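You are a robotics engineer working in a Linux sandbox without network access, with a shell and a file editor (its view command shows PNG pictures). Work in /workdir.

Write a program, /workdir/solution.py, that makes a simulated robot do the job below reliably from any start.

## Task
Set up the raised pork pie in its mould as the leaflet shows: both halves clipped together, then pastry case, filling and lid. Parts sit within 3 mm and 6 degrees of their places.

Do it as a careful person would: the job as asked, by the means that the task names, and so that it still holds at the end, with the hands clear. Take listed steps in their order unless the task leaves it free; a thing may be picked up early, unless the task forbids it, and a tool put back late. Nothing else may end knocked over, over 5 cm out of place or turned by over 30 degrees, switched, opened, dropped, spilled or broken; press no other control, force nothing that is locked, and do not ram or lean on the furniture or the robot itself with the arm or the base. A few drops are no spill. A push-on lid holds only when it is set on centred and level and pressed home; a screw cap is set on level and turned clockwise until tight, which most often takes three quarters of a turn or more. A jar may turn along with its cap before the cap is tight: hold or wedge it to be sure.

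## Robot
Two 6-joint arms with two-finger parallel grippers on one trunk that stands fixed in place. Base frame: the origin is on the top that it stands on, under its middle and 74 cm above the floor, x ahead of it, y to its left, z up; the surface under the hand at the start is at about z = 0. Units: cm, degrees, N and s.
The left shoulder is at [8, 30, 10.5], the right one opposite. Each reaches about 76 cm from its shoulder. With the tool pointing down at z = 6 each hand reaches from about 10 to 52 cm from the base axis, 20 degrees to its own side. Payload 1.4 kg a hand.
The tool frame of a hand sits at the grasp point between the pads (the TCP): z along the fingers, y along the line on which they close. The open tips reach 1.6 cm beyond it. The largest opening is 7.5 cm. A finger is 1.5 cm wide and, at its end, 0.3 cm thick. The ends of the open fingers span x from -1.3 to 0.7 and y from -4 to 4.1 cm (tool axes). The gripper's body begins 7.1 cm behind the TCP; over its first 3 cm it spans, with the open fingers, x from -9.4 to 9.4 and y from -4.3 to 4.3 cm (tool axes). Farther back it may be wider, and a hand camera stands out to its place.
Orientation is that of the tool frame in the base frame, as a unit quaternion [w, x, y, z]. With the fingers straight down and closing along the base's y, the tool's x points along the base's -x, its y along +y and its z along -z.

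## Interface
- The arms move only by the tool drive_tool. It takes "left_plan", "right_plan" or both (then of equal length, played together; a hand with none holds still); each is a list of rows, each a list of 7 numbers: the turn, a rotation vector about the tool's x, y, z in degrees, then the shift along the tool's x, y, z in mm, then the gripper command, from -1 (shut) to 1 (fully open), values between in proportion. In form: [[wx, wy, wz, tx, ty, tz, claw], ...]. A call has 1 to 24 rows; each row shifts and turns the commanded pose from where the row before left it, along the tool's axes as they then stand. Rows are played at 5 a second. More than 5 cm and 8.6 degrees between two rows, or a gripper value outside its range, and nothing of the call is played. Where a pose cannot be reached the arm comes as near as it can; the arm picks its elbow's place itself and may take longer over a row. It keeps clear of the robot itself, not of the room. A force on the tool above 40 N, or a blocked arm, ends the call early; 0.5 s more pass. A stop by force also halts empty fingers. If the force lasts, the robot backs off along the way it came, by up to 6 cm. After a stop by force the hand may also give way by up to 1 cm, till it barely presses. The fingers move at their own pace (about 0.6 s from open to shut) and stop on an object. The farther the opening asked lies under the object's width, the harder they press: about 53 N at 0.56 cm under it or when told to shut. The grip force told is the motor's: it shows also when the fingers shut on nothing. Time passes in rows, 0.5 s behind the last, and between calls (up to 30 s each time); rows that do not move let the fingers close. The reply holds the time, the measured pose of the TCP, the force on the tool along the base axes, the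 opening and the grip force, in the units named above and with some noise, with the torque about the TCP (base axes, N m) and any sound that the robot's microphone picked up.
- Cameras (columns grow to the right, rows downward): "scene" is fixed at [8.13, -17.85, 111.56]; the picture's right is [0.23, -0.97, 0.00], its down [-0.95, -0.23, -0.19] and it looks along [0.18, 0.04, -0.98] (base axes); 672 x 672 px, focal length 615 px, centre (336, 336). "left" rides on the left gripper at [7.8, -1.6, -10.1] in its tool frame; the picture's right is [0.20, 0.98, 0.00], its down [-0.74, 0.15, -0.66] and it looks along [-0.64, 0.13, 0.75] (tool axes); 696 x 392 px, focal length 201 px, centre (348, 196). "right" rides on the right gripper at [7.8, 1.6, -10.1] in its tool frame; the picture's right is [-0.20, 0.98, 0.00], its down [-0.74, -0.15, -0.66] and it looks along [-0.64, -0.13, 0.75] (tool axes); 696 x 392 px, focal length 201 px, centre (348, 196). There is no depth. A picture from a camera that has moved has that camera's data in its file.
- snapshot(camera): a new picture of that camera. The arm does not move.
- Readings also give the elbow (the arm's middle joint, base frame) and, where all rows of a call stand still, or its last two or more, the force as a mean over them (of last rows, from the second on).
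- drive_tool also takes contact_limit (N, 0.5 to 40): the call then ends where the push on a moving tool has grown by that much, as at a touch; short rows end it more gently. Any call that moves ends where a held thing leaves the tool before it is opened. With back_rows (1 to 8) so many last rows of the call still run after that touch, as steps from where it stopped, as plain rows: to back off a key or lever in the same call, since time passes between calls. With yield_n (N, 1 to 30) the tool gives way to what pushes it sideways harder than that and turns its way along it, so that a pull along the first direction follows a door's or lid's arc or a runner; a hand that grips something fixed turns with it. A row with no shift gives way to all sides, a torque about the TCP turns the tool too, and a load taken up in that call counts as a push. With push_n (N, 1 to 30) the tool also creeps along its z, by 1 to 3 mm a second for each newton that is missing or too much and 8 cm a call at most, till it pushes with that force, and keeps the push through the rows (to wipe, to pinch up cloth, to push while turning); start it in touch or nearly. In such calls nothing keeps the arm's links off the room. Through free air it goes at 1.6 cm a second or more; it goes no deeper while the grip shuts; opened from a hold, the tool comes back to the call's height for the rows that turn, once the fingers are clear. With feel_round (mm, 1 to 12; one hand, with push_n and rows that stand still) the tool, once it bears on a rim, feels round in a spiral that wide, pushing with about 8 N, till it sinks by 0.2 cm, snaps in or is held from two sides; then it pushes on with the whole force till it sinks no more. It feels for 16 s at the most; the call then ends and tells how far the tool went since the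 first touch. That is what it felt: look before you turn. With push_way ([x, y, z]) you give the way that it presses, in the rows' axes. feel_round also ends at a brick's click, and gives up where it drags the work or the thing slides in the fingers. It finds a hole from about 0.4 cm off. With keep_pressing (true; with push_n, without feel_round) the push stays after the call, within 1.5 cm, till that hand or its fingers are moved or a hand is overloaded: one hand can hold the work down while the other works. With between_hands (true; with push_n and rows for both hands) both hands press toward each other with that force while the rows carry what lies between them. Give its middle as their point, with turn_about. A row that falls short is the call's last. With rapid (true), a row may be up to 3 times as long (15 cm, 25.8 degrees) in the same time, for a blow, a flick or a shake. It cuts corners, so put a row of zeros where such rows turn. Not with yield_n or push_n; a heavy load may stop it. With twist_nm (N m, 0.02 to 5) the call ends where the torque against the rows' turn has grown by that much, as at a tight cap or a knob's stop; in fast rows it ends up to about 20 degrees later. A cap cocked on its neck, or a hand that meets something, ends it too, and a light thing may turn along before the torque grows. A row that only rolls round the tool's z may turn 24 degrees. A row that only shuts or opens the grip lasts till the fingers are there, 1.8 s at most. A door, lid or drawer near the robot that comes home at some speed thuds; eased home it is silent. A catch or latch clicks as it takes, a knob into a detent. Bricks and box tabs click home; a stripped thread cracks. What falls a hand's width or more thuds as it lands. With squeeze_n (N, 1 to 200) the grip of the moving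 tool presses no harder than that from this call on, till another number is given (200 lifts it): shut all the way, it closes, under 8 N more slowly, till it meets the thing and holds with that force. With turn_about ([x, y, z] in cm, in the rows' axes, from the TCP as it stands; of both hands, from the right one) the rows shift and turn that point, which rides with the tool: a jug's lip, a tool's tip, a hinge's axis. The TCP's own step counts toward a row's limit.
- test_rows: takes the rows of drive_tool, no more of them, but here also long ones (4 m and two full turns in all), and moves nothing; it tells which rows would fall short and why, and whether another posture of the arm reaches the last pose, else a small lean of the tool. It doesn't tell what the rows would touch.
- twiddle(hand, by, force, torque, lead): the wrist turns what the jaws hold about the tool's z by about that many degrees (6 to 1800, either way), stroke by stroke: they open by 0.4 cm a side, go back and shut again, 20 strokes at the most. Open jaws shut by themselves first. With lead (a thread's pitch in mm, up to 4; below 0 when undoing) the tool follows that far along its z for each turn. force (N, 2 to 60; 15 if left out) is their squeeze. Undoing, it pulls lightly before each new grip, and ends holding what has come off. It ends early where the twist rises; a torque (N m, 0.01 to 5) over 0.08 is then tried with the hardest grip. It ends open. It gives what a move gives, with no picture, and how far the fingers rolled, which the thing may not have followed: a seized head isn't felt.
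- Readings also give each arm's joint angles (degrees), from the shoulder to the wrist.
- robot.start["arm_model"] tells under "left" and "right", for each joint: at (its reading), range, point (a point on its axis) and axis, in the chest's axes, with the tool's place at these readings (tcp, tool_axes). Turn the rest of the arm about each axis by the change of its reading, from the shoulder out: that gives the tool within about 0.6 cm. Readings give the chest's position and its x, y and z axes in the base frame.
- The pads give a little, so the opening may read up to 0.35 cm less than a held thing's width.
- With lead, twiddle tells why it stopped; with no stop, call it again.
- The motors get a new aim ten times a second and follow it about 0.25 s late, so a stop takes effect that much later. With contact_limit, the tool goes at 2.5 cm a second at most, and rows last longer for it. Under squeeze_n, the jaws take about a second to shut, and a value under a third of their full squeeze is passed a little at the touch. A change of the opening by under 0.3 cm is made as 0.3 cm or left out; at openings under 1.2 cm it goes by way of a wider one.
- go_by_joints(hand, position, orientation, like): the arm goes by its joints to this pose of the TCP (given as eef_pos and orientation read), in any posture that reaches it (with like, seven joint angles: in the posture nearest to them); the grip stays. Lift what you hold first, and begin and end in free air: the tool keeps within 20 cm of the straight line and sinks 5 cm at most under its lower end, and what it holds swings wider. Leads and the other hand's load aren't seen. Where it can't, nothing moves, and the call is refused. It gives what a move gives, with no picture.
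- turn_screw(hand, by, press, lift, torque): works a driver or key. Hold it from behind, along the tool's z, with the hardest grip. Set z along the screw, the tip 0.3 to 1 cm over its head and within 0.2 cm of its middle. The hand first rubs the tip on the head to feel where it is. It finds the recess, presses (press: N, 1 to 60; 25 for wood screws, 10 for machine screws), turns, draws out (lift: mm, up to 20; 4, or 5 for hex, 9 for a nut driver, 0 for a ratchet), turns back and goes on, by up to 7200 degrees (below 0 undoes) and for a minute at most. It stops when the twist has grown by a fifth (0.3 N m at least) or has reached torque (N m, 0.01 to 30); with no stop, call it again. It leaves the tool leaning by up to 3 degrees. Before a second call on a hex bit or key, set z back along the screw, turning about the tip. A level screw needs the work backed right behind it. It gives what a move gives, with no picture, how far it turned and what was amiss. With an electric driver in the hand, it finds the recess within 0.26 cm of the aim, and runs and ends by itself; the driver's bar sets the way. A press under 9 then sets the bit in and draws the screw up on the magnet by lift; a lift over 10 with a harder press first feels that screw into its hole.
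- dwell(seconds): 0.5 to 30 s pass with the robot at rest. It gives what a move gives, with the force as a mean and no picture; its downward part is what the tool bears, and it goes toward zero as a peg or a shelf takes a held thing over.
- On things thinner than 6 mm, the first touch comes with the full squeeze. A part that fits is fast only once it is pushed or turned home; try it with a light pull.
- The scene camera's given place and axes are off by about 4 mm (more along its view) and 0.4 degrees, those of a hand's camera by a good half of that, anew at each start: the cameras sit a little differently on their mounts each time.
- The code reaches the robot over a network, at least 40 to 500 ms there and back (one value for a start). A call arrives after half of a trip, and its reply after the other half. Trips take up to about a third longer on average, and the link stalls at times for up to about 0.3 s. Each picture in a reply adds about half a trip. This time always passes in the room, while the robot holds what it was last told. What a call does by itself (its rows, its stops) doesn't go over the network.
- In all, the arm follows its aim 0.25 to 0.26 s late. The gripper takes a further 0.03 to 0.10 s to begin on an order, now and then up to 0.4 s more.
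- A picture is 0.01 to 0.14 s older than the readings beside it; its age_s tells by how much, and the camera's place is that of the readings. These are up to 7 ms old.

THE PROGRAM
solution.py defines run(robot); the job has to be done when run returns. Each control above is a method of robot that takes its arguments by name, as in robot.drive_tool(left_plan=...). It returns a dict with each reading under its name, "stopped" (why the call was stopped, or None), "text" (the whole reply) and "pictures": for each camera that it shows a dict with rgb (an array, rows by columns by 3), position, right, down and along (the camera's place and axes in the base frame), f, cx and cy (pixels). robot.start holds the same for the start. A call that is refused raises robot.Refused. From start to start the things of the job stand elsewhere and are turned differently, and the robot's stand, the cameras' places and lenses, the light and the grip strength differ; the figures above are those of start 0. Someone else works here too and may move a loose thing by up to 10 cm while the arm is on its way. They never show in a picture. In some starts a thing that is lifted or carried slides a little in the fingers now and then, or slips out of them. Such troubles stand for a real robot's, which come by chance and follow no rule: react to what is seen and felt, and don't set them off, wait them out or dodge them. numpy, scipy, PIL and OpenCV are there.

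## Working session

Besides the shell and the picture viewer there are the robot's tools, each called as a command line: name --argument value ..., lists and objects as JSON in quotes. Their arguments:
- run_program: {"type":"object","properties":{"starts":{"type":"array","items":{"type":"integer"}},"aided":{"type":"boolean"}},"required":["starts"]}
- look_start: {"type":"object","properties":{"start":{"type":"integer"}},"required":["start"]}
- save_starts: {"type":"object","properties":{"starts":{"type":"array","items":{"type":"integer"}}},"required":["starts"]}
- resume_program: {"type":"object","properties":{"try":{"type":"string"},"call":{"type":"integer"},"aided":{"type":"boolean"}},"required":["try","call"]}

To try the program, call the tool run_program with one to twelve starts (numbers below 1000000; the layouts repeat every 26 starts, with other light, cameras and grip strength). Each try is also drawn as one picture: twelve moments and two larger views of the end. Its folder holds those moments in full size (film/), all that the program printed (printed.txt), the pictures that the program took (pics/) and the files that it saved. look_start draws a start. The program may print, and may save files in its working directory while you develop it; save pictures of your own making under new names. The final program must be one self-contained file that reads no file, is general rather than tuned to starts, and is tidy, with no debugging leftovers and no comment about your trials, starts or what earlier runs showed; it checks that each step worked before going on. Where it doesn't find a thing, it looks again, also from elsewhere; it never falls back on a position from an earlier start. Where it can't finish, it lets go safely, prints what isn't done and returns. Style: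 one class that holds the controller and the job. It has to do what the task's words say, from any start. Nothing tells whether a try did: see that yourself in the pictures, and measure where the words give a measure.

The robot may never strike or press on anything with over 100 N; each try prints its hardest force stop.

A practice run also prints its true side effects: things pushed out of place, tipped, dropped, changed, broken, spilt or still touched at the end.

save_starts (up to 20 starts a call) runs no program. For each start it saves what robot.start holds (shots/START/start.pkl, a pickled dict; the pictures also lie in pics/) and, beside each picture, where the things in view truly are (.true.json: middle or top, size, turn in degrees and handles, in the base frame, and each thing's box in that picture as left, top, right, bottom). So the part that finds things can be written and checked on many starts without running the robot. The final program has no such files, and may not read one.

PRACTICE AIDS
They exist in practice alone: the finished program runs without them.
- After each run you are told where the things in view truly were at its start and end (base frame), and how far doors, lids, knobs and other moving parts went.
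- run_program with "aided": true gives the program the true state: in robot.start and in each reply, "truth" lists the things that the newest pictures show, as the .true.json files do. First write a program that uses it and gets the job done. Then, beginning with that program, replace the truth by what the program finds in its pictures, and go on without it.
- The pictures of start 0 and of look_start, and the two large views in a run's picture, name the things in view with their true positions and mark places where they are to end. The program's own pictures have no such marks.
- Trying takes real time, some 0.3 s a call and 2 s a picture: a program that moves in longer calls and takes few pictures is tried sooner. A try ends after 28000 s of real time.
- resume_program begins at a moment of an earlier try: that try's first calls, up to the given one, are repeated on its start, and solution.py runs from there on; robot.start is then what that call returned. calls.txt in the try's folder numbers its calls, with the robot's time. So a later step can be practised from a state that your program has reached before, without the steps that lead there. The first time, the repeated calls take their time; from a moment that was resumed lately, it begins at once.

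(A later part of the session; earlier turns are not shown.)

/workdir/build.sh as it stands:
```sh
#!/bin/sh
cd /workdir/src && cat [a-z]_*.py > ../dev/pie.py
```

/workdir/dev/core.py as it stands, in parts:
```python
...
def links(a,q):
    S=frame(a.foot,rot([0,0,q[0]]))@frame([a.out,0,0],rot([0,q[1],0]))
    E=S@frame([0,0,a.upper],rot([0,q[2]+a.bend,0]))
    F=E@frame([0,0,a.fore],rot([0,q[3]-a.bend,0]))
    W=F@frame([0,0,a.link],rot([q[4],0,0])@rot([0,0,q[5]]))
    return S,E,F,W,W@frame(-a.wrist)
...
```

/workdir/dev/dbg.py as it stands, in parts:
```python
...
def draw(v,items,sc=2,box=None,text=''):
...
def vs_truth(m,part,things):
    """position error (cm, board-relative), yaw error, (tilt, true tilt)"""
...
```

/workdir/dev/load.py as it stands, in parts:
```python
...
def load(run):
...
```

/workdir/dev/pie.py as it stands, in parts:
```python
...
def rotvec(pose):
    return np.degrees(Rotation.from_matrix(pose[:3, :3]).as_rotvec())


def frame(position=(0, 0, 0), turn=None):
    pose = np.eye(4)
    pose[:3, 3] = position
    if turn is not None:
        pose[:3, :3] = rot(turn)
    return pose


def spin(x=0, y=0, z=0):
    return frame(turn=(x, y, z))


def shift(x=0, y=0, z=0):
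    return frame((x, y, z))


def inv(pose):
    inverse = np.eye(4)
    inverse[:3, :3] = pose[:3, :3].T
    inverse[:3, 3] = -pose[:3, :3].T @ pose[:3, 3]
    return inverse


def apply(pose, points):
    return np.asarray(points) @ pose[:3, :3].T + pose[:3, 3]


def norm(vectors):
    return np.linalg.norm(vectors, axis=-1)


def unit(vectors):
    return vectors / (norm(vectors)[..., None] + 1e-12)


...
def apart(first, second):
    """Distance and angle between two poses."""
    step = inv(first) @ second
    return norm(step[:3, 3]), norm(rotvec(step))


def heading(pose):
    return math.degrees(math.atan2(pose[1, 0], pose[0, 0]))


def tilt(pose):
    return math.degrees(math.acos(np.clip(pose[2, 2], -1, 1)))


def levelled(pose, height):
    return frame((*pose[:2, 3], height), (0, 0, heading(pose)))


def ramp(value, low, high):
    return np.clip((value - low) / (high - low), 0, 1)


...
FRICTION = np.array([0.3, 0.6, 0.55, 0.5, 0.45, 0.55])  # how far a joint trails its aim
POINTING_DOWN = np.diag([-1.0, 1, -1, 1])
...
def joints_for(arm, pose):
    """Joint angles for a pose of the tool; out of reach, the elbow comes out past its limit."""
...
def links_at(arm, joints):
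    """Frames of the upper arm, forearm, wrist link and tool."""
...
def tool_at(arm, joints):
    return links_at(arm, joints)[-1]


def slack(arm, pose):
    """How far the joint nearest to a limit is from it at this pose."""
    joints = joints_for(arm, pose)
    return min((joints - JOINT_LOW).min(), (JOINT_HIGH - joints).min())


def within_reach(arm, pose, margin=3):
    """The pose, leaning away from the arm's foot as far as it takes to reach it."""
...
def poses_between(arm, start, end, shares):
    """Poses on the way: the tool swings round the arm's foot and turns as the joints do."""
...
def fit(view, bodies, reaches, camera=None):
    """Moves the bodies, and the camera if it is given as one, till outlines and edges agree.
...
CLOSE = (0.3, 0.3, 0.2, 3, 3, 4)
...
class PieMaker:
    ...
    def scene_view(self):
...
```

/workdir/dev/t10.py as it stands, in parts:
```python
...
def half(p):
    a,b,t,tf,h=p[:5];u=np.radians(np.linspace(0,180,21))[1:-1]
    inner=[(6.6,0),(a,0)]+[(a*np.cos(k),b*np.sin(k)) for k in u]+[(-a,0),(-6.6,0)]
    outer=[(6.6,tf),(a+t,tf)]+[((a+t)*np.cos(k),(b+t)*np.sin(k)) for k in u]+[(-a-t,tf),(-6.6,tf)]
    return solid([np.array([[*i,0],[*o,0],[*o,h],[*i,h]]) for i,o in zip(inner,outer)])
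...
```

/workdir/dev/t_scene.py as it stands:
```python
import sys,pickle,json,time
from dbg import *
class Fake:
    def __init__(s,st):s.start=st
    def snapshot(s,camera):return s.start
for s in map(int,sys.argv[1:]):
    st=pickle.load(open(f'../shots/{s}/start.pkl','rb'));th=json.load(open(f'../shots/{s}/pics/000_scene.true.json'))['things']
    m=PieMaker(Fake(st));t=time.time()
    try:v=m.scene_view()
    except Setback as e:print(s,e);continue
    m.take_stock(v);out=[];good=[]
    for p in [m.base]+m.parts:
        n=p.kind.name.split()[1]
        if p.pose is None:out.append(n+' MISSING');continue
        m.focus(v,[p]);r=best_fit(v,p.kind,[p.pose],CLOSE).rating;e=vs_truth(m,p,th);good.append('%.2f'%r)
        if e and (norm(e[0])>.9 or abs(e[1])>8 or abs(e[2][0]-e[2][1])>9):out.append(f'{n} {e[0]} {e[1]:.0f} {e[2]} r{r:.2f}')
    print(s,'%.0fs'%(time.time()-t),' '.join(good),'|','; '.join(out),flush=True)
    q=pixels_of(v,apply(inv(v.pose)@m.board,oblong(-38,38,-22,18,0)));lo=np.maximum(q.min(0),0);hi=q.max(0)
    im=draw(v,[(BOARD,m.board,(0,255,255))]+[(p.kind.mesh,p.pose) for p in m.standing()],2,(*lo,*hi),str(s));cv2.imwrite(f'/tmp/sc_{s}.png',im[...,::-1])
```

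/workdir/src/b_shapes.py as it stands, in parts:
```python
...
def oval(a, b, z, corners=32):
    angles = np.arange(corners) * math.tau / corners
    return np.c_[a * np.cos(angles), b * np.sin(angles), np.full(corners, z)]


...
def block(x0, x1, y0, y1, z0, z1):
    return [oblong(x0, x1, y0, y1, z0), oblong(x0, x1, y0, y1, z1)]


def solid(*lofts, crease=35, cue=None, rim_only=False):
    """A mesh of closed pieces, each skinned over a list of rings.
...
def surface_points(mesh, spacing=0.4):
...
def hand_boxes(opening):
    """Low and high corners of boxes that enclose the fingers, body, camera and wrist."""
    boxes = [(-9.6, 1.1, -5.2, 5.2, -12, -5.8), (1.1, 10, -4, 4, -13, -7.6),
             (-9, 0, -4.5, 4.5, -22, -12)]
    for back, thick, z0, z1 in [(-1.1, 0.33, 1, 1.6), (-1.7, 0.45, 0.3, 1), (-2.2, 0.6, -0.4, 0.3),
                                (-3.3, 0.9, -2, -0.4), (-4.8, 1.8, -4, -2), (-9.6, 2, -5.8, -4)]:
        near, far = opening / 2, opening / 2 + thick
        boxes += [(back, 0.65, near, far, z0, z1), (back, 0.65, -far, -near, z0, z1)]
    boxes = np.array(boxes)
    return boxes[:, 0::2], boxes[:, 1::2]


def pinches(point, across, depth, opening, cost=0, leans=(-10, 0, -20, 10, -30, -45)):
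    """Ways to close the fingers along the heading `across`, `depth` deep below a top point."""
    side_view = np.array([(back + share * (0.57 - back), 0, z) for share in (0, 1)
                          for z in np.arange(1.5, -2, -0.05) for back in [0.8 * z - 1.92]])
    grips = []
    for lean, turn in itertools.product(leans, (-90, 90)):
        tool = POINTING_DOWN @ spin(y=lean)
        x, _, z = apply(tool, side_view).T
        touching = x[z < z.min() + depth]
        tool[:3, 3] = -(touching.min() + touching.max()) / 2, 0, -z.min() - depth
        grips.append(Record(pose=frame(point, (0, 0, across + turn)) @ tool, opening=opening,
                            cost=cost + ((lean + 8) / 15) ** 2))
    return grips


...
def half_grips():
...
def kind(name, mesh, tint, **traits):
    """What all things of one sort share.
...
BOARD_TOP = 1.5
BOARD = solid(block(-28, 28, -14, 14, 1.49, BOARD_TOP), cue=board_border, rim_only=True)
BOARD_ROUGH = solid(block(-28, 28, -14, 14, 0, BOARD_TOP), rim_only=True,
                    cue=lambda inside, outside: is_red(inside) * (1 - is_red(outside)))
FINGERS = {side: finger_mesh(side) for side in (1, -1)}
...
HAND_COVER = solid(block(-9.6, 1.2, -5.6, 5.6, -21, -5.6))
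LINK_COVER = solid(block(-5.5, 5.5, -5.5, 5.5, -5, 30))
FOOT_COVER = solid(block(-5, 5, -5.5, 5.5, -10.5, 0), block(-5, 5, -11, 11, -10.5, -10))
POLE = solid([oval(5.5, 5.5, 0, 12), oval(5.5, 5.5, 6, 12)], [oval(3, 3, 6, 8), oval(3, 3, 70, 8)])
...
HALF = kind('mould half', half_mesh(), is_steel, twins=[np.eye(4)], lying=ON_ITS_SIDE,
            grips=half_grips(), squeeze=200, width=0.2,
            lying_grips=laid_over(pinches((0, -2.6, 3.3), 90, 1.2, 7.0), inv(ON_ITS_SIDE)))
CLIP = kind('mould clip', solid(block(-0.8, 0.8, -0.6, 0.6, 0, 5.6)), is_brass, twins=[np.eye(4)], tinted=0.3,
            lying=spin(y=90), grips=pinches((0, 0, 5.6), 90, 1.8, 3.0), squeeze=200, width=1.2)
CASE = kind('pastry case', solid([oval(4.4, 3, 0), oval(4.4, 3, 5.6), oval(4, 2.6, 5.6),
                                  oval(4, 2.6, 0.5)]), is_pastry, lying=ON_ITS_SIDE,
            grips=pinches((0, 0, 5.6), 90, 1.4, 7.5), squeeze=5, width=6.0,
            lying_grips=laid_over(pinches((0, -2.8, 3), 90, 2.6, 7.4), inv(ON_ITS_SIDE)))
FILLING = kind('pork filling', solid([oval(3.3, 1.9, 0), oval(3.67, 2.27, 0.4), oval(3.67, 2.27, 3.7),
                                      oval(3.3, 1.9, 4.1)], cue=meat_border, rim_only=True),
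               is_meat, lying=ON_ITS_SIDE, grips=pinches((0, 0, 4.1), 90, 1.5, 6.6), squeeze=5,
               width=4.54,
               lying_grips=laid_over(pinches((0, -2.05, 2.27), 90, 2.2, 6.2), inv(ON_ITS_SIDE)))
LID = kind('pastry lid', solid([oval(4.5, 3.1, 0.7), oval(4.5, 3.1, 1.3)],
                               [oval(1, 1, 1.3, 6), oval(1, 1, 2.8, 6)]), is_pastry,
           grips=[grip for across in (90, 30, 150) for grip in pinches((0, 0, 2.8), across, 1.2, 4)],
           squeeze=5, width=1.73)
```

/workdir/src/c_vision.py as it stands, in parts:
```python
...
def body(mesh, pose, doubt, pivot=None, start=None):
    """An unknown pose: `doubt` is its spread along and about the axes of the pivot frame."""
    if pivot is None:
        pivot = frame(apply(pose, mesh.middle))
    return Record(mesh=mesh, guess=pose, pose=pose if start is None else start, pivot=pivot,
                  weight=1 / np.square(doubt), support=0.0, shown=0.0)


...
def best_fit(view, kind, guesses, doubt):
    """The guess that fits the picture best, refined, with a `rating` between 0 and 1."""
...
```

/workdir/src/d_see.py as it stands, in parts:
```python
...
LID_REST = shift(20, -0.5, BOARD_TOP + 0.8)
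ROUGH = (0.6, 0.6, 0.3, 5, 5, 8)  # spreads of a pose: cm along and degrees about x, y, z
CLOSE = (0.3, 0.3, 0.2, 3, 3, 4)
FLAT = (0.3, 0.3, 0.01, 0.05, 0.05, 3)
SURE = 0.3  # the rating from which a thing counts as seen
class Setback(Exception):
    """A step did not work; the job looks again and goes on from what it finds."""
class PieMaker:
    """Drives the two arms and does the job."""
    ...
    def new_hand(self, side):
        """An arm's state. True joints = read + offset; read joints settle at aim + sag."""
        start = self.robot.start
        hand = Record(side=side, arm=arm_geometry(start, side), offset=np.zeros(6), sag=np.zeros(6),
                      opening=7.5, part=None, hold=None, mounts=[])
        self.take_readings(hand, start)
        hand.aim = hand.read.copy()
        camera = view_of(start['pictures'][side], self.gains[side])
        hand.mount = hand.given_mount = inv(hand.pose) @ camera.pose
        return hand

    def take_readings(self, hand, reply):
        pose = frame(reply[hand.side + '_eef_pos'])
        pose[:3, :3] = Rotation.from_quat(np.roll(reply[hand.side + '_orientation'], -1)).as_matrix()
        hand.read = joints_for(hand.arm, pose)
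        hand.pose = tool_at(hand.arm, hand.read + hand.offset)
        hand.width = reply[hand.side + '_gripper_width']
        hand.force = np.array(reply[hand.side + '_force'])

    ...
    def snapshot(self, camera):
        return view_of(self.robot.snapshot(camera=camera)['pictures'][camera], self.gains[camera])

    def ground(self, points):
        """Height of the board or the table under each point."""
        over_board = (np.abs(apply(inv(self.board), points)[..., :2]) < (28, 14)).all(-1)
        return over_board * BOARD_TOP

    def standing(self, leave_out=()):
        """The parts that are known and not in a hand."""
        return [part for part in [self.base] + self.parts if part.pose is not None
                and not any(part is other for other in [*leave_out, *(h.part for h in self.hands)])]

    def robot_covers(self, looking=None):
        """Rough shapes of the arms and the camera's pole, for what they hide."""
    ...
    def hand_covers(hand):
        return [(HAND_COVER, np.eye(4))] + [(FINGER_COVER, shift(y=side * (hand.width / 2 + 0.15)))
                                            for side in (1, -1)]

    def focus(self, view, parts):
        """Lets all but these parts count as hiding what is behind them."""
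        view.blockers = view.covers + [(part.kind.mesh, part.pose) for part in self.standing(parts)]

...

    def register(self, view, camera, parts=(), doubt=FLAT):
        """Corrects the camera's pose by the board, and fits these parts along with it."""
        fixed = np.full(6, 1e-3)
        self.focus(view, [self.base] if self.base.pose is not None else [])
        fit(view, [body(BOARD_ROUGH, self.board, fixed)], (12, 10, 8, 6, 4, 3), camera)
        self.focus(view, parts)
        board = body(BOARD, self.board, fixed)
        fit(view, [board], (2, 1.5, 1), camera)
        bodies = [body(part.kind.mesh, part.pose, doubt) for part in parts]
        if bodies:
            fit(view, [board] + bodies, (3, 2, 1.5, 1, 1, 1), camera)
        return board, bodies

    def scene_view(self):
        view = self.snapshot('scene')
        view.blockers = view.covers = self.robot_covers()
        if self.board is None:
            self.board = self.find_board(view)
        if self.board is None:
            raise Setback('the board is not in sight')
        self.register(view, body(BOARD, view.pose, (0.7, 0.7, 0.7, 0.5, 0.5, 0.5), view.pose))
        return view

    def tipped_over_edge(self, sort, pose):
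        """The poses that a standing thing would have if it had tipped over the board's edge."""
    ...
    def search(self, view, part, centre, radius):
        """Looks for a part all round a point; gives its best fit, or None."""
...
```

```bash
cd /workdir/src; cat >> d_see.py <<'E'
    def look(self, hand, watched=(), doubt=FLAT):
        """Takes a picture from a hand, and updates the hand, what it holds and the watched parts."""
        view = self.snapshot(hand.side)
        view.pose = hand.pose @ hand.mount
        view.covers = self.robot_covers(looking=hand)
        if hand.part is None and hand.width > 5 and len(hand.mounts) < 5:
            self.calibrate_mount(hand, view)
        view.riders = [(mesh, inv(hand.mount) @ at) for mesh, at in self.hand_covers(hand)]
        if hand.part:
            self.check_hold(hand, view)
            view.riders.append((hand.part.kind.mesh, inv(hand.mount) @ hand.hold))
        unsure = 0.25 + 0.75 * ramp(np.abs(hand.read - hand.last_look).max(), 3, 40)
        camera = body(BOARD, view.pose, unsure * np.array([1, 1, 1, 3.5, 3.5, 3.5]),
                      hand.pose @ shift(z=-13))
        board, bodies = self.register(view, camera, unsure, watched, doubt)
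        hand.pose = view.pose @ inv(hand.mount)
        hand.offset = joints_for(hand.arm, hand.pose) - hand.read
        if board.support > SURE:
            hand.last_look = hand.read
        for part, found in zip(watched, bodies):
            part.support, part.shown = found.support, found.shown
            if found.support > 0.25 and found.shown > 0.15:
                part.pose = found.pose
        return view

    def calibrate_mount(self, hand, view):
        """Finds where the camera sits on the hand from the outlines of the open fingers."""
        view.pose = hand.given_mount
        fingers = [body(FINGERS[side], shift(y=side * hand.width / 2), np.full(6, 1e-3))
                   for side in (1, -1)]
        view.blockers = [(HAND_COVER, shift(z=1.9))]
        fit(view, fingers, (4, 3, 2, 1.5, 1, 1),
            body(BOARD, view.pose, (0.15, 0.1, 0.3, 0.1, 0.1, 0.1), view.pose))
        if min(finger.support for finger in fingers) > 0.4:
            hand.mounts.append(view.pose[:3, 3])
            hand.mount = hand.given_mount.copy()
            hand.mount[:3, 3] = np.median(hand.mounts, axis=0)
        view.pose = hand.pose @ hand.mount

    def check_hold(self, hand, view):
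        """Measures how the part sits in the fingers, where it may have slid."""
        sort = hand.part.kind
        pads = hand.pose @ shift(x=-0.5, z=0.8)
        view.blockers = []
        held = body(sort.mesh, hand.pose @ hand.grasp, (0.1, 0.07, 0.1, 1.2, 1.2, 1.2), pads,
                    start=hand.pose @ hand.hold)
        fit(view, [held], (3, 2, 1.5, 1, 1, 1))
        if held.support < 0.88 * hand.hold_support:
            for drop, ahead, swing in itertools.product((0, 0.5, 1), (-0.4, 0, 0.4), (0, -12, 12)):
                guess = pads @ frame((ahead, 0, drop), (0, swing, 0)) @ inv(pads) @ held.guess
                slid = body(sort.mesh, guess, (0.3, 0.1, 0.3, 2, 6, 2), pads)
                fit(view, [slid], (4, 3, 2, 1.5, 1, 1))
                if slid.support > 1.12 * held.support or (slid.support > held.support
                                                          and held.pivot is not pads):
                    held, held.pivot = slid, None
            if held.pivot is None:
                hand.grasp = inv(hand.pose) @ held.pose
        if held.support < 0.2:
            raise Setback(f'the {sort.name} is not in the fingers')
        hand.hold, hand.hold_support = inv(hand.pose) @ held.pose, held.support

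    def inspect(self, hand, part):
        """Finds a part in a close picture, also if it has been moved."""
        view = self.look(hand)
        self.focus(view, [part])
        guesses = [part.pose] + self.tipped_over_edge(part.kind, part.pose)
        found = best_fit(view, part.kind, guesses, ROUGH)
        for radius, enough in ((4, 0.6), (12, 0.4)):
            if found.rating < enough:
                other = self.search(view, part, part.pose[:3, 3], radius)
                if other and other.rating > 1.1 * found.rating:
                    found = other
        if found.rating < SURE:
            part.pose = None
            raise Setback(f'the {part.kind.name} is not where it was')
        part.pose = found.pose
        return found

E
python3 - <<'E'
s=open('d_see.py').read()
s=s.replace("def register(self, view, camera, parts=(), doubt=FLAT):","def register(self, view, camera, unsure, parts=(), doubt=FLAT):")
s=s.replace("fit(view, [body(BOARD_ROUGH, self.board, fixed)], (12, 10, 8, 6, 4, 3), camera)","reaches = np.maximum(2.5, unsure * np.array([16, 12, 9, 6, 4, 3]))\n        fit(view, [body(BOARD_ROUGH, self.board, fixed)], reaches, camera)")
s=s.replace("0.5, 0.5, 0.5), view.pose))","0.5, 0.5, 0.5), view.pose), 0.4)")
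s=s.replace("opening=7.5, part=None, hold=None, mounts=[])","opening=7.5, part=None, mounts=[], last_look=np.full(6, np.inf))")
open('d_see.py','w').write(s)
s=open('b_shapes.py').read()
s=s.replace("boxes = [(-9.6, 1.1, -5.2, 5.2, -12, -5.8), (1.1, 10, -4, 4, -13, -7.6),\n             (-9, 0, -4.5, 4.5, -22, -12)]","boxes = [(-9.9, 1.4, -5.5, 5.5, -12, -5.5), (1.4, 10.2, -4, 4, -13, -7),\n             (-9, 0, -4.5, 4.5, -22, -12)]")
s=s.replace("def pinches(",'''def box_gap(low, high, points):
    """Distance from the nearest point to the nearest box, counted up to 3 cm."""
    points = points[((points > low.min(0) - 3) & (points < high.max(0) + 3)).all(1)][:, None]
    return norm(np.maximum(0, np.maximum(low - points, points - high))).min(initial=3)


def pinches(''')
s=s.replace("grips=half_grips(), squeeze=200, width=0.2,","grips=half_grips(), squeeze=200, width=0.2, mouth=0.5, drop=0.1,")
s=s.replace("squeeze=200, width=1.2)","squeeze=200, width=1.2,\n            mouth=5.2, drop=0)")
s=s.replace("squeeze=5, width=6.0,","squeeze=5, width=6.0, mouth=4.9, drop=0.9,")
s=s.replace("width=4.54,","width=4.54, mouth=5.1, drop=2.7,")
s=s.replace("squeeze=5, width=1.73)","squeeze=5, width=1.73, mouth=0.7, drop=0)")
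open('b_shapes.py','w').write(s)
E
cat > e_move.py <<'E'
    # ------------------------------------------------------------ moving

    def play(self, hand, aims, **options):
        """Drives a hand through joint aims, a row for each."""
        claw = hand.opening / 3.75 - 1
        poses = [tool_at(hand.arm, aim) for aim in [hand.aim, *aims]]
        steps = [inv(before) @ after for before, after in zip(poses, poses[1:])]
        rows = [[*rotvec(step).tolist(), *(10 * step[:3, 3]).tolist(), claw] for step in steps]
        for first in range(0, len(rows), 24):
            try:
                reply = self.robot.drive_tool(**{hand.side + '_plan': rows[first:first + 24]},
                                              **options)
            except self.robot.Refused as refusal:
                raise Setback(f'a move was refused: {refusal}') from None
            hand.aim = aims[min(first + 24, len(aims)) - 1]
            for each in self.hands:
                self.take_readings(each, reply)
            if reply['stopped']:
                hand.aim = hand.read - hand.sag
                raise Setback(f'a move was stopped: {reply["stopped"]}')

    def glide(self, hand, *goals, pace=2.5):
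        """Moves the tool through poses at about `pace` cm a row, leading each joint's friction."""
        aims, start = [], hand.pose
        for goal in goals:
            turn = joints_for(hand.arm, goal) - joints_for(hand.arm, start)
            distance, angle = apart(start, goal)
            count = 1 + math.ceil(max(distance / pace, max(angle, *np.abs(turn)) / 1.7 / pace))
            even = np.arange(1, count + 1) / count
            lead = FRICTION * np.tanh(turn / 0.4)
            for pose in poses_between(hand.arm, start, goal, even - 0.05 * np.sin(math.tau * even)):
                aims.append(joints_for(hand.arm, pose) - hand.offset - hand.sag + lead)
            start = goal
        self.play(hand, self.in_small_steps(hand, aims + [aims[-1], aims[-1] - 0.5 * lead]))

    @staticmethod
    def in_small_steps(hand, aims):
        """The aims with others put between them, so that no row is too long."""
        steps, last = [], hand.aim
        for aim in aims:
            distance, angle = apart(tool_at(hand.arm, last), tool_at(hand.arm, aim))
            count = 1 + int(max(distance / 4.4, angle / 7.6))
            steps += [last + (aim - last) * (i + 1) / count for i in range(count)]
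            last = aim
        return steps

    @staticmethod
    def misses(hand, pose, goal):
        """Weighted errors of the tool at what matters: the held part's foot, or the fingertips."""
        if hand.part:
            long, wide, _ = hand.part.kind.mesh.size / 2
            middle = hand.part.kind.mesh.middle * (1, 1, 0)
            points = apply(hand.hold, middle + [(long, 0, 0), (-long, 0, 0), (0, wide, 0),
                                                (0, -wide, 0), (0, 0, 6)])
        else:
            points = [(1.5, 0, 1), (-2.5, 0, 1), (0, 2, 1), (0, -2, 1), (0, 0, -5)]
        weights = np.outer((1, 1, 1, 1, 0.4), (1, 1, 0.45))
        return (apply(goal, points) - apply(pose, points)) * weights

    def settle(self, hand, goal, tolerance):
        """Brings the tool to a near pose by the readings, with as few joints as will do.

        A fading shake of their aims leaves the joints in the middle of their friction.
        """
        shake = np.linspace(3, 1, 14) * (-1.0) ** np.arange(14)
        for _ in range(6):
            misses = self.misses(hand, hand.pose, goal)
            if norm(misses).max() < tolerance:
                return
            joints = hand.read + hand.offset
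            rates = np.array([self.misses(hand, hand.pose, tool_at(hand.arm, joints + 0.1 * one))
                              for one in np.eye(6)]).reshape(6, -1).T * 10
            choices = sorted((used for size in range(1, 7)
                              for used in itertools.combinations(range(6), size)),
                             key=lambda used: sum((3, 2, 3, 1, 1, 0.5)[i] for i in used))
            for used in map(list, choices):
                turn = np.zeros(6)
                turn[used] = np.linalg.lstsq(rates[:, used], misses.ravel(), rcond=None)[0]
                if norm(misses - (rates @ turn).reshape(-1, 3)).max() < 0.6 * tolerance:
                    break
            moving = turn != 0
            aim = np.where(moving, hand.read + turn - hand.sag, hand.aim)
            swing = moving * FRICTION * (1, 1, -1, 1, 1, 1)
            self.play(hand, self.in_small_steps(hand, [aim, *(aim + np.outer(shake, swing)), aim]))
            surprise = moving * (hand.read - aim - hand.sag)
            hand.sag = hand.sag + surprise * np.where(np.abs(surprise) > 0.4, 0.9, 0.5)

    def set_fingers(self, hand, opening, rows=2, **options):
        hand.opening = min(opening, 7.5)
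        self.play(hand, [hand.aim] * rows, **options)

    # ------------------------------------------------------------ keeping clear

    def obstacles(self, hand, leave_out=()):
        """Points on everything that this hand has to keep clear of."""
        clouds = [apply(part.pose, part.kind.points) for part in self.standing(leave_out)]
        clouds += [apply(self.board, BOARD_POINTS), POLE_POINTS]
        for each in self.hands:
            clouds.append(each.arm.foot + FOOT_POINTS)
            if each is not hand:
                *links, tool = links_at(each.arm, each.read + each.offset)
                clouds += [apply(link, LINK_POINTS) for link in links[:2]]
                clouds.append(apply(tool @ shift(x=-1, z=-26), LINK_POINTS * (1.8, 1, 1)))
        return np.vstack(clouds)

    def clearance(self, hand, tool, opening, obstacles):
        """The least gap between the hand and the obstacles, the top and the leaflet behind."""
        low, high = hand_boxes(opening)
        corners = apply(tool, np.vstack([np.where(pick, low, high)
                                         for pick in itertools.product((0, 1), repeat=3)]))
        along, behind, height = apply(inv(self.board), corners).T
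        to_leaflet = (17.2 + 0.36 * height - behind)[np.abs(along) < 28].min(initial=3)
        upper, fore, *_ = links_at(hand.arm, joints_for(hand.arm, tool))
        to_arm = box_gap(low, high, apply(inv(tool) @ upper, LINK_POINTS * (0.7, 0.7, 0.6)))
        return min(box_gap(low, high, apply(inv(tool), obstacles)), to_leaflet, to_arm,
                   (height - self.ground(corners)).min(), norm(fore[:2, 3]) - 9)

    def load_clearance(self, mesh, pose, obstacles):
        """The least gap between a carried part and the obstacles or the top."""
        corners = apply(pose, mesh.corners)
        low, high = mesh.corners.min(0, keepdims=True), mesh.corners.max(0, keepdims=True)
        return min(box_gap(low, high, apply(inv(pose), obstacles)),
                   (corners[:, 2] - self.ground(corners)).min())

    def travel(self, hand, goal):
        """Goes to a pose over the lowest way that is clear."""
        obstacles, arm = self.obstacles(hand), hand.arm

        def raised(pose, height, radius=None):
            pose = shift(z=max(0, height - pose[2, 3])) @ pose
            if radius:
                pose[:2, 3] = arm.foot[:2] + radius * unit((pose[:3, 3] - arm.foot)[:2])
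            return within_reach(arm, pose)

        def is_clear(pose):
            return (slack(arm, pose) >= 0
                    and self.clearance(hand, pose, max(hand.width, hand.opening), obstacles) > 1.2
                    and (not hand.part or self.load_clearance(
                        hand.part.kind.mesh, pose @ hand.hold, obstacles) > 1.2))

        lowest = min(hand.pose[2, 3], goal[2, 3])
        for height, radius in itertools.product(np.arange(lowest, 26, 1.5), (None, 27)):
            way = [raised(hand.pose, height), raised(goal, height)]
            if radius:
                way[1:1] = raised(hand.pose, height, radius), raised(goal, height, radius)
            if all(is_clear(pose) for start, end in zip(way, way[1:]) for pose in poses_between(
                    arm, start, end, np.linspace(0, 1, 3 + int(np.dot(apart(start, end), (0.5, 0.12)))))):
                way = [hand.pose, *way, goal]
                stops = [end for start, end in zip(way, way[1:]) if sum(apart(start, end)) > 0.1]
                if stops:
                    self.glide(hand, *stops, pace=2 if hand.part else 3.5)
                return
        raise Setback('there is no clear way')

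    def park(self, hand):
        """Swings an arm aside, out of the scene camera's view of the board."""
        bearing = math.copysign(100, hand.arm.foot[1])
        goal = frame(hand.arm.foot, (0, 0, bearing)) @ shift(x=27, z=6) @ POINTING_DOWN
        if apart(hand.pose, goal)[0] > 5:
            self.travel(hand, goal)

E
cat > f_plan.py <<'E'
    # ------------------------------------------------------------ planning

    def placed(self, sort):
        return [part for part in self.parts if part.kind is sort and part.placed]

    def mould(self):
        """The middle of the two halves, on the base."""
        first, second = (inv(self.base.pose) @ half.pose for half in self.placed(HALF))
        turns = [(heading(half) + 90) % 180 - 90 for half in (first, second)]
        middle = (first[:2, 3] + second[:2, 3]) / 2
        return self.base.pose @ frame((*middle, PLATE), (0, 0, np.mean(turns)))

    def seats(self, part):
        """The poses at which a part may end, given the parts that are already in place."""
        sort = part.kind
        others = [other for other in self.placed(sort) if other is not part]
        if sort is HALF and others:
            return [levelled(others[0].pose, self.base.pose[2, 3] + PLATE) @ spin(z=180)]
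        middle, out = {
            HALF.name: lambda: (self.base.pose @ shift(z=PLATE), np.eye(4)),
            CLIP.name: lambda: (self.mould(), shift(x=CLIP_OUT)),
            CASE.name: lambda: (self.mould(), shift(z=BOSS)),
            FILLING.name: lambda: (self.placed(CASE)[0].pose, shift(z=0.5)),
            LID.name: lambda: (self.placed(CASE)[0].pose, shift(z=5.6 - LID.mouth)),
        }[sort.name]()
        seats = [levelled(middle, middle[2, 3]) @ spin(z=turn) @ out for turn in (0, 180)]
        return [seat for seat in seats if all(apart(seat, other.pose)[0] > 3 for other in others)]

    @staticmethod
    def strain(hand, poses, margin):
        """A cost for working near the joints' limits; infinite within the margin of one."""
        least = math.inf
        for pose in poses:
            least = min(least, slack(hand.arm, pose))
            if least < margin:
                return math.inf
        return 25 / (least + 1)

    def seat_strain(self, hand, sort, hold, seat, margin=5):
        heights = (sort.mouth + 0.8, sort.drop)
        return self.strain(hand, (shift(z=up) @ seat @ inv(hold) for up in heights), margin)

    @staticmethod
    def backed_off(tool, distance):
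        """The tool lifted along the faces of its fingers."""
        way = unit(np.array([0, 0, 1]) - tool[2, 1] * tool[:3, 1])
        return frame(distance * way) @ tool

    def takes(self, pose, grips, margin=5, rolls=(0, -7, 7, -14, 14)):
        """The reachable ways to take hold of a part at this pose, the best first."""
        takes = []
        for hand, grip in itertools.product(self.hands, grips):
            for roll in rolls:
                on_part = grip.pose @ frame((0, 0, 1), (roll, 0, 0)) @ shift(z=-1)
                tool = pose @ on_part
                cost = self.strain(hand, (tool, self.backed_off(tool, 2.5)), margin)
                if cost < math.inf:
                    cost += grip.cost + (roll / 3) ** 2
                    takes.append(Record(hand=hand, grip=grip, on_part=on_part, cost=cost))
                    break
        return sorted(takes, key=lambda take: take.cost)

    def has_room(self, hand, tool, opening, obstacles, gap=0.3):
        return all(self.clearance(hand, self.backed_off(tool, up), opening, obstacles) > gap
                   for up in (0, 2.5))

    def ways_to_seat(self, part, pose, margin=5, **choice):
        """The takes from which the part can go straight to a seat, the best first."""
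        sort, seats, ways = part.kind, self.seats(part), []
        for take in self.takes(pose, sort.grips, margin, **choice):
            for seat in seats:
                hold = inv(take.grip.pose)
                cost = take.cost + self.seat_strain(take.hand, sort, hold, seat, margin)
                if cost < math.inf:
                    ways.append(Record(**{**vars(take), 'cost': cost, 'seat': seat}))
        return sorted(ways, key=lambda way: way.cost)

    def free_spots(self, part, obstacles):
        """Places on the board where the part can stand for a while, the roomiest first."""
        spots = apply(self.board, [(x, y, BOARD_TOP) for x in range(-24, 25, 3)
                                   for y in range(-12, 13, 3)])
        upright = obstacles[(obstacles[:, 2] > BOARD_TOP + 0.2) & (obstacles[:, 2] < 12), :2]
        room = np.array([norm(upright - spot[:2]).min() for spot in spots])
        return [spots[i] for i in np.argsort(-room) if room[i] > part.kind.mesh.size[1] / 2 + 1.5]

    def stopovers(self, part, hand, hold, opening):
        """Poses to put a held part down at so that it can then be taken to its seat."""
        sort, obstacles = part.kind, self.obstacles(hand, [part])
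        foot = sort.mesh.middle * (1, 1, 0)
        on_its_side = abs(hold[1, 2]) > 0.8
        for spot, yaw in itertools.product(self.free_spots(part, obstacles), range(0, 360, 20)):
            rest = frame(spot, (0, 0, yaw)) @ frame(-foot)
            release = rest
            if on_its_side:
                release = rest @ spin(x=sort.topple)
                release[2, 3] += BOARD_TOP - apply(release, sort.mesh.corners)[:, 2].min()
            tool = release @ inv(hold)
            if (self.strain(hand, (tool, shift(z=2) @ tool), 7) < math.inf
                    and self.ground(apply(rest, sort.mesh.corners * (1.15, 1.3, 1))).all()
                    and self.load_clearance(sort.mesh, rest @ shift(z=2), obstacles - (0, 0, -2)
                                            * np.ones(3)) >= 0
                    and self.has_room(hand, tool, opening, obstacles, 0.5)):
                yield rest, release

    def choose_take(self, part):
        """How to take a part: for its seat if that can be, else for a stopover."""
        sort = part.kind
        obstacles = {hand.side: self.obstacles(hand, [part]) for hand in self.hands}

        def is_roomy(take, pose, gap=0.3):
            return self.has_room(take.hand, pose @ take.on_part, take.grip.opening,
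                                 obstacles[take.hand.side], gap)

        def is_good(way, pose):
            tool = shift(z=sort.drop) @ way.seat @ way.grip.pose
            return is_roomy(way, pose) and self.clearance(
                way.hand, tool, sort.width + 0.8, obstacles[way.hand.side]) > 0.05

        lying = tilt(part.pose) > 55 and sort.lying_grips
        if not lying:
            for way in self.ways_to_seat(part, part.pose):
                if is_good(way, part.pose):
                    return way
        for take in self.takes(part.pose, sort.lying_grips if lying else sort.grips):
            if is_roomy(take, part.pose):
                for rest, release in self.stopovers(part, take.hand, inv(take.grip.pose),
                                                    take.grip.opening):
                    ways = self.ways_to_seat(part, rest, margin=8, rolls=(0,))
                    if any(is_good(way, rest) for way in ways[:4]):
                        take.seat, take.release = None, release
                        return take
        raise Setback(f'the {sort.name} cannot be reached')

E
python3 - <<'E'
s=open('f_plan.py').read()
s=s.replace("""self.load_clearance(sort.mesh, rest @ shift(z=2), obstacles - (0, 0, -2)
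                                            * np.ones(3)) >= 0""","""box_gap(low, high, apply(inv(rest), upright)) > 1.5""")
s=s.replace("""        foot = sort.mesh.middle * (1, 1, 0)
""","""        upright = obstacles[obstacles[:, 2] > BOARD_TOP + 0.2]
        low, high = sort.mesh.corners.min(0, keepdims=True), sort.mesh.corners.max(0, keepdims=True)
        foot = sort.mesh.middle * (1, 1, 0)
""")
open('f_plan.py','w').write(s)
s=open('d_see.py').read()
s=s.replace("ROUGH = (","""BOARD_POINTS = np.vstack([surface_points(solid(*pieces), spacing) for spacing, pieces in [
    (0.5, [block(x - 0.4, x + 0.4, -9.8, -9.2, 1.5, 3.5) for x in (-13, 13)]),
    (0.8, [[oval(3.6, 2.2, z, 12) + (20, -0.5, 0) for z in (1.5, 2.3)]]),
    (0.8, [block(-28, 28, y, y + 0.01, 1.49, 1.5) for y in (-14, 14)]),
    (0.8, [block(x, x + 0.01, -14, 14, 1.49, 1.5) for x in (-28, 28)])]])
POLE_POINTS, FOOT_POINTS, LINK_POINTS = (surface_points(cover, 2.0)
                                         for cover in (POLE, FOOT_COVER, LINK_COVER))
PLATE, BOSS = 0.4, 0.3  # thickness of the base's plate, and of the boss on it
CLIP_OUT = 6.15  # from the mould's middle to a clip's
ROUGH = (""")
open('d_see.py','w').write(s)
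s=open('b_shapes.py').read()
s=s.replace("mouth=0.5, drop=0.1,","mouth=0.5, drop=0.1, topple=18,").replace("mouth=4.9, drop=0.9,","mouth=4.9, drop=0.9, topple=25,").replace("mouth=5.1, drop=2.7,","mouth=5.1, drop=2.7, topple=25,")
open('b_shapes.py','w').write(s)
E
../build.sh; cd ../dev; cat > t_plan.py <<'E'
import sys,pickle,json,time,glob
from dbg import *
class Fake:
    def __init__(s,st):s.start=st
def truth_pose(kind,t,board):
    R=spin(z=t['yaw']);c=np.array(t['centre']);mid=kind.mesh.middle.copy()
    if kind is LID:mid[2]=1.4
    if t['tilt']>55: R=R@spin(x=90)
    elif t['tilt']>3:
        l=apply(inv(board),c);d=np.array([np.sign(l[0]),0,0]) if abs(l[0])-28>abs(l[1])-14 else np.array([0,np.sign(l[1]),0]);d=board[:3,:3]@d
        R=frame(turn=np.cross([0,0,1],d)*t['tilt'])@R
    return frame(c)@R@frame(-mid)
def world(s):
    st=pickle.load(open(f'../shots/{s}/start.pkl','rb'));th=json.load(open(f'../shots/{s}/pics/000_scene.true.json'))['things']
    m=PieMaker(Fake(st));lid=[t for t in th if 'lid' in t['name']][0]['centre'];m.board=frame((lid[0]+.5,lid[1]+20,0),(0,0,-90));m.base.pose=m.board@shift(z=1.5)
    for p in m.parts:
        t=[t for t in th if t['name']==p.kind.name][0];th.remove(t);p.pose=truth_pose(p.kind,t,m.board)
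    for h in m.hands:
        b=math.copysign(100,h.arm.foot[1]);h.pose=frame(h.arm.foot,(0,0,b))@shift(x=27,z=6)@POINTING_DOWN;h.read=joints_for(h.arm,h.pose)
    return m
if __name__=='__main__':
  for s in map(int,sys.argv[1:]):
    m=world(s);out=[];t=time.time()
    for p in m.parts:
        for k in range(3):
            try:w=m.choose_take(p)
            except Setback as e:out.append(p.kind.name.split()[1]+' FAIL');p.pose=m.seats(p)[0];break
            out.append(f"{p.kind.name.split()[1]}:{w.hand.side[0]}{w.cost:.0f}"+('*' if w.seat is None else ''))
            if w.seat is not None:p.pose=w.seat;break
            p.pose=levelled(w.release,1.5)
        p.placed=True
    print(s,'%.0fs'%(time.time()-t),*out,flush=True)
E
export OMP_NUM_THREADS=1 OPENBLAS_NUM_THREADS=1; (timeout 500 python3 t_plan.py $(seq 0 12) > /tmp/o1 2>&1 & timeout 500 python3 t_plan.py $(seq 13 25) > /tmp/o2 2>&1; wait); cat /tmp/o1 /tmp/o2
```

```text
0 2s half:r2 half:r2 clip:r4 clip:r3 case:r4 filling FAIL lid:r2
1 0s half:l2 half:l2 clip:r2 clip:r1* clip:l3 case:r2 filling:r2 lid:r2
2 0s half:r2 half:r2 clip:r4 clip:r3 case:r3 filling FAIL lid:r2
3 0s half:r2 half:r4 clip:r3 clip:r3 case:r3 filling:r4 lid:r2
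4 0s half:r2 half:r3 clip:r4 clip:r3 case:r5 filling:r3 lid:r2
5 0s half:r2 half:r3 clip:r4 clip:r2 case:r3 filling:r3 lid:r2
6 0s half:l2 half:l4 clip:l3 clip:r1* clip:r6 case:r3 filling:r3 lid:r2
7 0s half:l2 half:r4 clip:r2 clip:r1* clip:r3 case:r2 filling:r3 lid:r2
8 0s half:r2 half:r2 clip:r4 clip:r3 case:r3 filling:r26 lid:r2
9 0s half:l2 half:l4 clip:l3 clip:r1* clip:l4 case:r3 filling:l2 lid:r2
10 0s half:r7 half:r2 clip:r4 clip:r3 case:r4 filling:r3 lid:r2
11 0s half:r2 half:r2 clip:r3 clip:r3 case:r3 filling FAIL lid:r2
12 0s half:r2 half:r4 clip:r3 clip:r3 case:r3 filling:r3 lid:r2
13 0s half:r3 half:r2 clip:r4 clip:r3 case:r4 filling:r3 lid:r2
14 0s half:r2 half:r2 clip:r3 clip:r3 case:r3 filling:r5 lid:r2
15 0s half:l2 half:l2 clip:l3 clip:r1* clip:l4 case:r5 filling:r3 lid:r2
16 0s half:r2 half:r2 clip:r3 clip:r3 case:r4 filling FAIL lid:r2
17 0s half:l3 half:l10 clip:r3 clip:r1* clip:l3 case:r4 filling:r3 lid:r2
18 0s half:l2 half:l9 clip:r3 clip:r1* clip:r4 case:r4 filling:r3 lid:r2
19 0s half:l2 half:l2 clip:l3 clip:r1* clip:l4 case:r3 filling:r3 lid:r2
20 3s half:r3 half:r2 clip:r4 clip:r3 case:r4 filling FAIL lid:r2
21 1s half FAIL half:l2 clip:r3 clip:r1* clip:r4 case:r4 filling:r2 lid:r2
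22 3s half:r2 half:r2 clip:r3 clip:r3 case:r4 filling FAIL lid:r2
23 2s half:l2 half:l4 clip:r3 clip:r1* clip:r4 case:r3 filling FAIL lid:r2
24 2s half FAIL half:r2 clip:r4 clip:r3 case:r4 filling:r3 lid:r2
25 1s half:r2 half:r2 clip:r4 clip:r3 case:r5 filling FAIL lid:r2
```

```bash
cd /workdir/src; cat > g_job.py <<'E'
    # ------------------------------------------------------------ handling

    def pick(self, part):
        """Takes a part and lifts it; gives the take that was used."""
        take = self.choose_take(part)
        for _ in range(4):
            hand = take.hand
            for other in self.hands:
                if other is not hand:
                    self.park(other)
            hand.opening = 7.5
            hover = within_reach(hand.arm, self.backed_off(part.pose @ take.on_part, 6))
            self.travel(hand, hover)
            self.inspect(hand, part)
            take = self.choose_take(part)
            gap, angle = apart(hover, self.backed_off(part.pose @ take.on_part, 6))
            if take.hand is hand and gap < 3.5 and angle < 35:
                break
        else:
            raise Setback(f'the {part.kind.name} keeps moving')
        hand.opening = take.grip.opening
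        for height, tolerance in ((3, 0.15), (0, 0.15)):
            goal = within_reach(hand.arm, self.backed_off(part.pose @ take.on_part, height), 0)
            self.glide(hand, goal, pace=1.2)
            self.settle(hand, goal, tolerance)
            before = part.pose
            self.look(hand, [part], CLOSE)
            if part.support < SURE or apart(before, part.pose)[0] > 1:
                raise Setback(f'the {part.kind.name} is not where it was')
        self.settle(hand, part.pose @ take.on_part, 0.15)
        self.close_on(hand, part, take.grip)
        self.glide(hand, within_reach(hand.arm, self.backed_off(hand.pose, 3), 0), pace=0.8)
        self.look(hand)
        return take

    def close_on(self, hand, part, grip):
        """Shuts the fingers, which centre the part between them, and checks their width."""
        sort = part.kind
        off = inv(hand.pose) @ part.pose @ grip.pose
        self.set_fingers(hand, 0, rows=8, squeeze_n=sort.squeeze)
        width = sort.width if any(grip is one for one in sort.grips) else sort.mesh.size[2]
        if not -0.5 < hand.width - width < 0.45:
            raise Setback(f'the fingers missed the {sort.name}')
        hand.part, hand.hold_support = part, 0
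        hand.hold = hand.grasp = (frame(off[:3, 3] * (1, 0, 1), rotvec(off) * (0, 1, 0))
                                  @ inv(grip.pose))

    def let_go(self, hand, extra=1.2):
        """Opens the fingers a little round the part."""
        hand.part.pose = hand.pose @ hand.hold
        self.set_fingers(hand, hand.width + extra, rows=3)
        hand.part = None

    def line_up(self, hand, target, tolerance, watched):
        """Steers the held part to the pose that `target` gives, looking after each move."""
        for _ in range(7):
            self.look(hand, watched)
            goal = target() @ inv(hand.hold)
            miss = norm(self.misses(hand, hand.pose, goal)).max()
            if miss < tolerance:
                return
            if miss > 0.6:
                self.glide(hand, goal, pace=0.8)
            self.settle(hand, goal, 0.8 * tolerance)
        if miss > 3 * tolerance:
            raise Setback(f'the {hand.part.kind.name} cannot be lined up')

    def put_aside(self, hand, release):
        """Puts the held part down on the board, to be taken in another way."""
        part = hand.part
        self.travel(hand, within_reach(hand.arm, shift(z=2) @ release @ inv(hand.hold)))
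        self.line_up(hand, lambda: shift(z=0.5) @ release, 0.25, [])
        self.settle(hand, shift(z=0.03) @ release @ inv(hand.hold), 0.07)
        self.let_go(hand)
        if tilt(release) > 5:
            self.glide(hand, hand.pose @ shift(z=-3.5), pace=0.5)
            part.pose = levelled(release, BOARD_TOP)
        self.glide(hand, within_reach(hand.arm, shift(z=3.5) @ hand.pose), pace=1)

    def seat(self, hand, planned):
        """Puts the held part in its place."""
        part, sort = hand.part, hand.part.kind
        watched = [self.base] + [other for other in self.parts
                                 if other.placed and other.kind in (HALF, CASE)]

        def target(up=0.0, out=0.0):
            seat = min(self.seats(part), key=lambda seat: apart(seat, planned)[1])
            return seat @ shift(y=out, z=up)

        def tool(up=0.0, out=0.0):
            return target(up, out) @ inv(hand.hold)

        out = 0.8 * (sort is HALF)
        self.travel(hand, within_reach(hand.arm, tool(sort.mouth + 1.5, out)))
        self.look(hand, watched, WIDE)
        if sort is HALF:
            self.glide(hand, tool(0.7, out), pace=0.8)
            self.line_up(hand, lambda: target(0.15, 0.4), 0.1, watched)
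            self.line_up(hand, lambda: target(0.1, 0.0), 0.06, watched)
        else:
            self.glide(hand, tool(sort.mouth + 0.5), pace=0.8)
            self.line_up(hand, lambda: target(sort.mouth + 0.3), 0.06, watched)
            if sort is not LID:
                self.glide(hand, tool(sort.mouth - 0.6), pace=0.25)
                self.look(hand, watched)
            self.glide(hand, tool(sort.drop), pace=0.5)
            self.look(hand, watched)
            self.settle(hand, tool(sort.drop), 0.1)
            self.look(hand, watched)
        self.let_go(hand)
        self.glide(hand, within_reach(hand.arm, self.backed_off(hand.pose, 4), 0), pace=1)
        part.pose = target()
        self.look(hand, watched + [part])
        part.placed = True

    # ------------------------------------------------------------ the steps

    def survey(self):
        for hand in self.hands:
            self.park(hand)
        self.take_stock(self.scene_view())

    def run(self):
        self.scene_view()
        self.take_stock(self.scene_view())
        for attempt in range(14):
            todo = [part for part in self.parts if not part.placed]
            if not todo:
                break
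            self.survey()
            part = todo[0]
            take = self.pick(part)
            if take.seat is None:
                self.put_aside(take.hand, take.release)
            else:
                self.seat(take.hand, take.seat)
        self.survey()


def run(robot):
    PieMaker(robot).run()
E
sed -i 's/^FLAT = .*/&\nWIDE = (0.6, 0.6, 0.01, 0.05, 0.05, 5)/' d_see.py; ../build.sh; cd ../dev; cat > harness.py <<'E'
"""dev only: records replies, logs what the controller does, saves overlays."""
import pickle,traceback,time,os,zlib
from dbg import *
import pie
class Rec:
    def __init__(s,robot):s.r=robot;s.start=robot.start;s.Refused=robot.Refused;s.calls=[];s.truth=robot.start.get('truth');s.last=robot.start
    def __getattr__(s,n):
        def f(**k):
            r=getattr(s.r,n)(**k);s.calls.append((n,k,r));s.truth=r.get('truth') or s.truth
            if 'clock' in r:s.last=r
            return r
        return f
class Replay:
    class Refused(Exception):pass
    def __init__(s,path):s.start,s.log=pickle.load(open(path,'rb'));s.i=0
    def __getattr__(s,n):
        def f(**k):
            if s.i>=len(s.log):raise SystemExit('end of log')
            m,k0,r=s.log[s.i];s.i+=1
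            if m!=n or k.get('camera')!=k0.get('camera'):raise SystemExit(f'diverged at {s.i}')
            return r
        return f
def f6(T):return '[%.2f %.2f %.2f|%.1f %.1f %.1f]'%(*T[:3,3],*rotvec(T))
def nm(p):return p.kind.name.split()[1]
class Dev(pie.PieMaker):
    def __init__(s,robot,out='.'):
        s.out=out;s.f=open(out+'/dev.log','w');s.depth=0;s.n=0;s.states=[];os.makedirs(out+'/ov',exist_ok=True);super().__init__(robot)
    def say(s,*a):print('%3d'%len(s.robot.calls),' '*s.depth,*a,file=s.f,flush=True)
    def save(s,v,items,text):
        k=len(s.robot.calls);cv2.imwrite(f'{s.out}/ov/{k:03d}.jpg',draw(v,items,2,None,f'{k} {text}')[...,::-1],[1,92])
    def look(s,hand,watched=(),*a,**k):
        before=hand.pose;s.view=None
        try:return super().look(hand,watched,*a,**k)
        finally:
            v=s.view;t=f'look {hand.side[0]} fix {(hand.pose[:3,3]-before[:3,3])} {apart(before,hand.pose)[1]:.1f} brd {s.bs:.2f}'
            items=[(BOARD,s.board,(0,255,255))]+[(p.kind.mesh,p.pose) for p in watched if p.pose is not None]
            if hand.part:
                t+=f' held {hand.hold_support:.2f} d{f6(inv(hand.grasp)@hand.hold)} at {f6(inv(s.base.pose)@hand.pose@hand.hold)} F{hand.force} w{hand.width}';items.append((hand.part.kind.mesh,hand.pose@hand.hold,(0,0,255)))
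            for p in watched:t+=f' {nm(p)} {getattr(p,"support",0):.2f}/{getattr(p,"shown",0):.1f}'+(f6(inv(s.base.pose)@p.pose) if p.placed else f6(inv(s.board)@p.pose) if p.pose is not None else '')
            s.say(t)
            if v is not None:s.save(v,items,'')
            s.states.append(dict(call=len(s.robot.calls),side=hand.side,cam=hand.pose@hand.mount,tool=hand.pose,width=hand.width,board=s.board,held=hand.part and (nm(hand.part),hand.pose@hand.hold),parts=[(nm(p),p.pose,p.placed) for p in s.standing()]))
    def snapshot(s,c):s.view=super().snapshot(c);return s.view
    bs=0
    def register(s,*a,**k):r=super().register(*a,**k);s.bs=r[0].support;return r
    def inspect(s,hand,part):
        r=super().inspect(hand,part);e=s.robot.truth and vs_truth(s,part,s.robot.truth)
        s.say('inspect',nm(part),'%.2f'%r.rating,f6(inv(s.board)@part.pose),e);s.save(s.view,[(BOARD,s.board,(0,255,255)),(part.kind.mesh,part.pose)],'inspect');return r
    def take_stock(s,v):
        super().take_stock(v);t=[]
        for p in [s.base]+s.parts:
            if p.placed:continue
            e=p.pose is not None and s.robot.truth and vs_truth(s,p,s.robot.truth)
            if p.pose is None:t.append(nm(p)+' MISSING')
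            elif e and (norm(e[0])>.8 or abs(e[1])>8 or abs(e[2][0]-e[2][1])>9):t.append(f'{nm(p)} off {e}')
        s.say('stock',*t);s.save(v,[(BOARD,s.board,(0,255,255))]+[(p.kind.mesh,p.pose) for p in s.standing()],'stock')
    def choose_take(s,part):
        t=super().choose_take(part);s.say('take',nm(part),t.hand.side,'%.1f'%t.cost,f6(t.on_part@POINTING_DOWN),'aside' if t.seat is None else '',joints_for(t.hand.arm,part.pose@t.on_part).round());return t
    def settle(s,hand,goal,tol):
        a=norm(s.misses(hand,hand.pose,goal)).max();n=len(s.robot.calls);super().settle(hand,goal,tol)
        if len(s.robot.calls)>n:s.say('settle %.2f -> %.2f (%.2f) in %d'%(a,norm(s.misses(hand,hand.pose,goal)).max(),tol,len(s.robot.calls)-n),'sag',hand.sag)
    def glide(s,hand,*goals,**k):
        super().glide(hand,*goals,**k);s.say('glide',hand.side[0],len(goals),goals[-1][:3,3],'miss',hand.pose[:3,3]-goals[-1][:3,3],'F',hand.force)
    def set_fingers(s,hand,o,*a,**k):
        super().set_fingers(hand,o,*a,**k);s.say('fingers',round(o,2),'->',hand.width,s.robot.last[hand.side+'_grasp_force'],'N')
    def play(s,hand,aims,**k):
        super().play(hand,aims,**k)
        for line in s.robot.last['text'].split('\n'):
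            if any(w in line.lower() for w in('sound','heard','microphone','short','click','thud')):s.say('!!',line[:200])
def go(robot,out='.',main=None):
    r=Rec(robot);m=Dev(r,out)
    try:main(m) if main else m.run()
    except Exception as e:
        m.say(traceback.format_exc());print('FAILED',repr(e)[:300])
    finally:
        if not isinstance(robot,Replay):pickle.dump((r.start,r.calls),open(out+'/calls.pkl','wb'))
        pickle.dump(m.states,open(out+'/states.pkl','wb'))
E
cat > ../stub.py <<'E'
import sys
sys.path.insert(0,'/workdir/dev')
import harness
def run(robot): harness.go(robot)
E
cp ../stub.py ../solution.py
```

```text
(no output)
```

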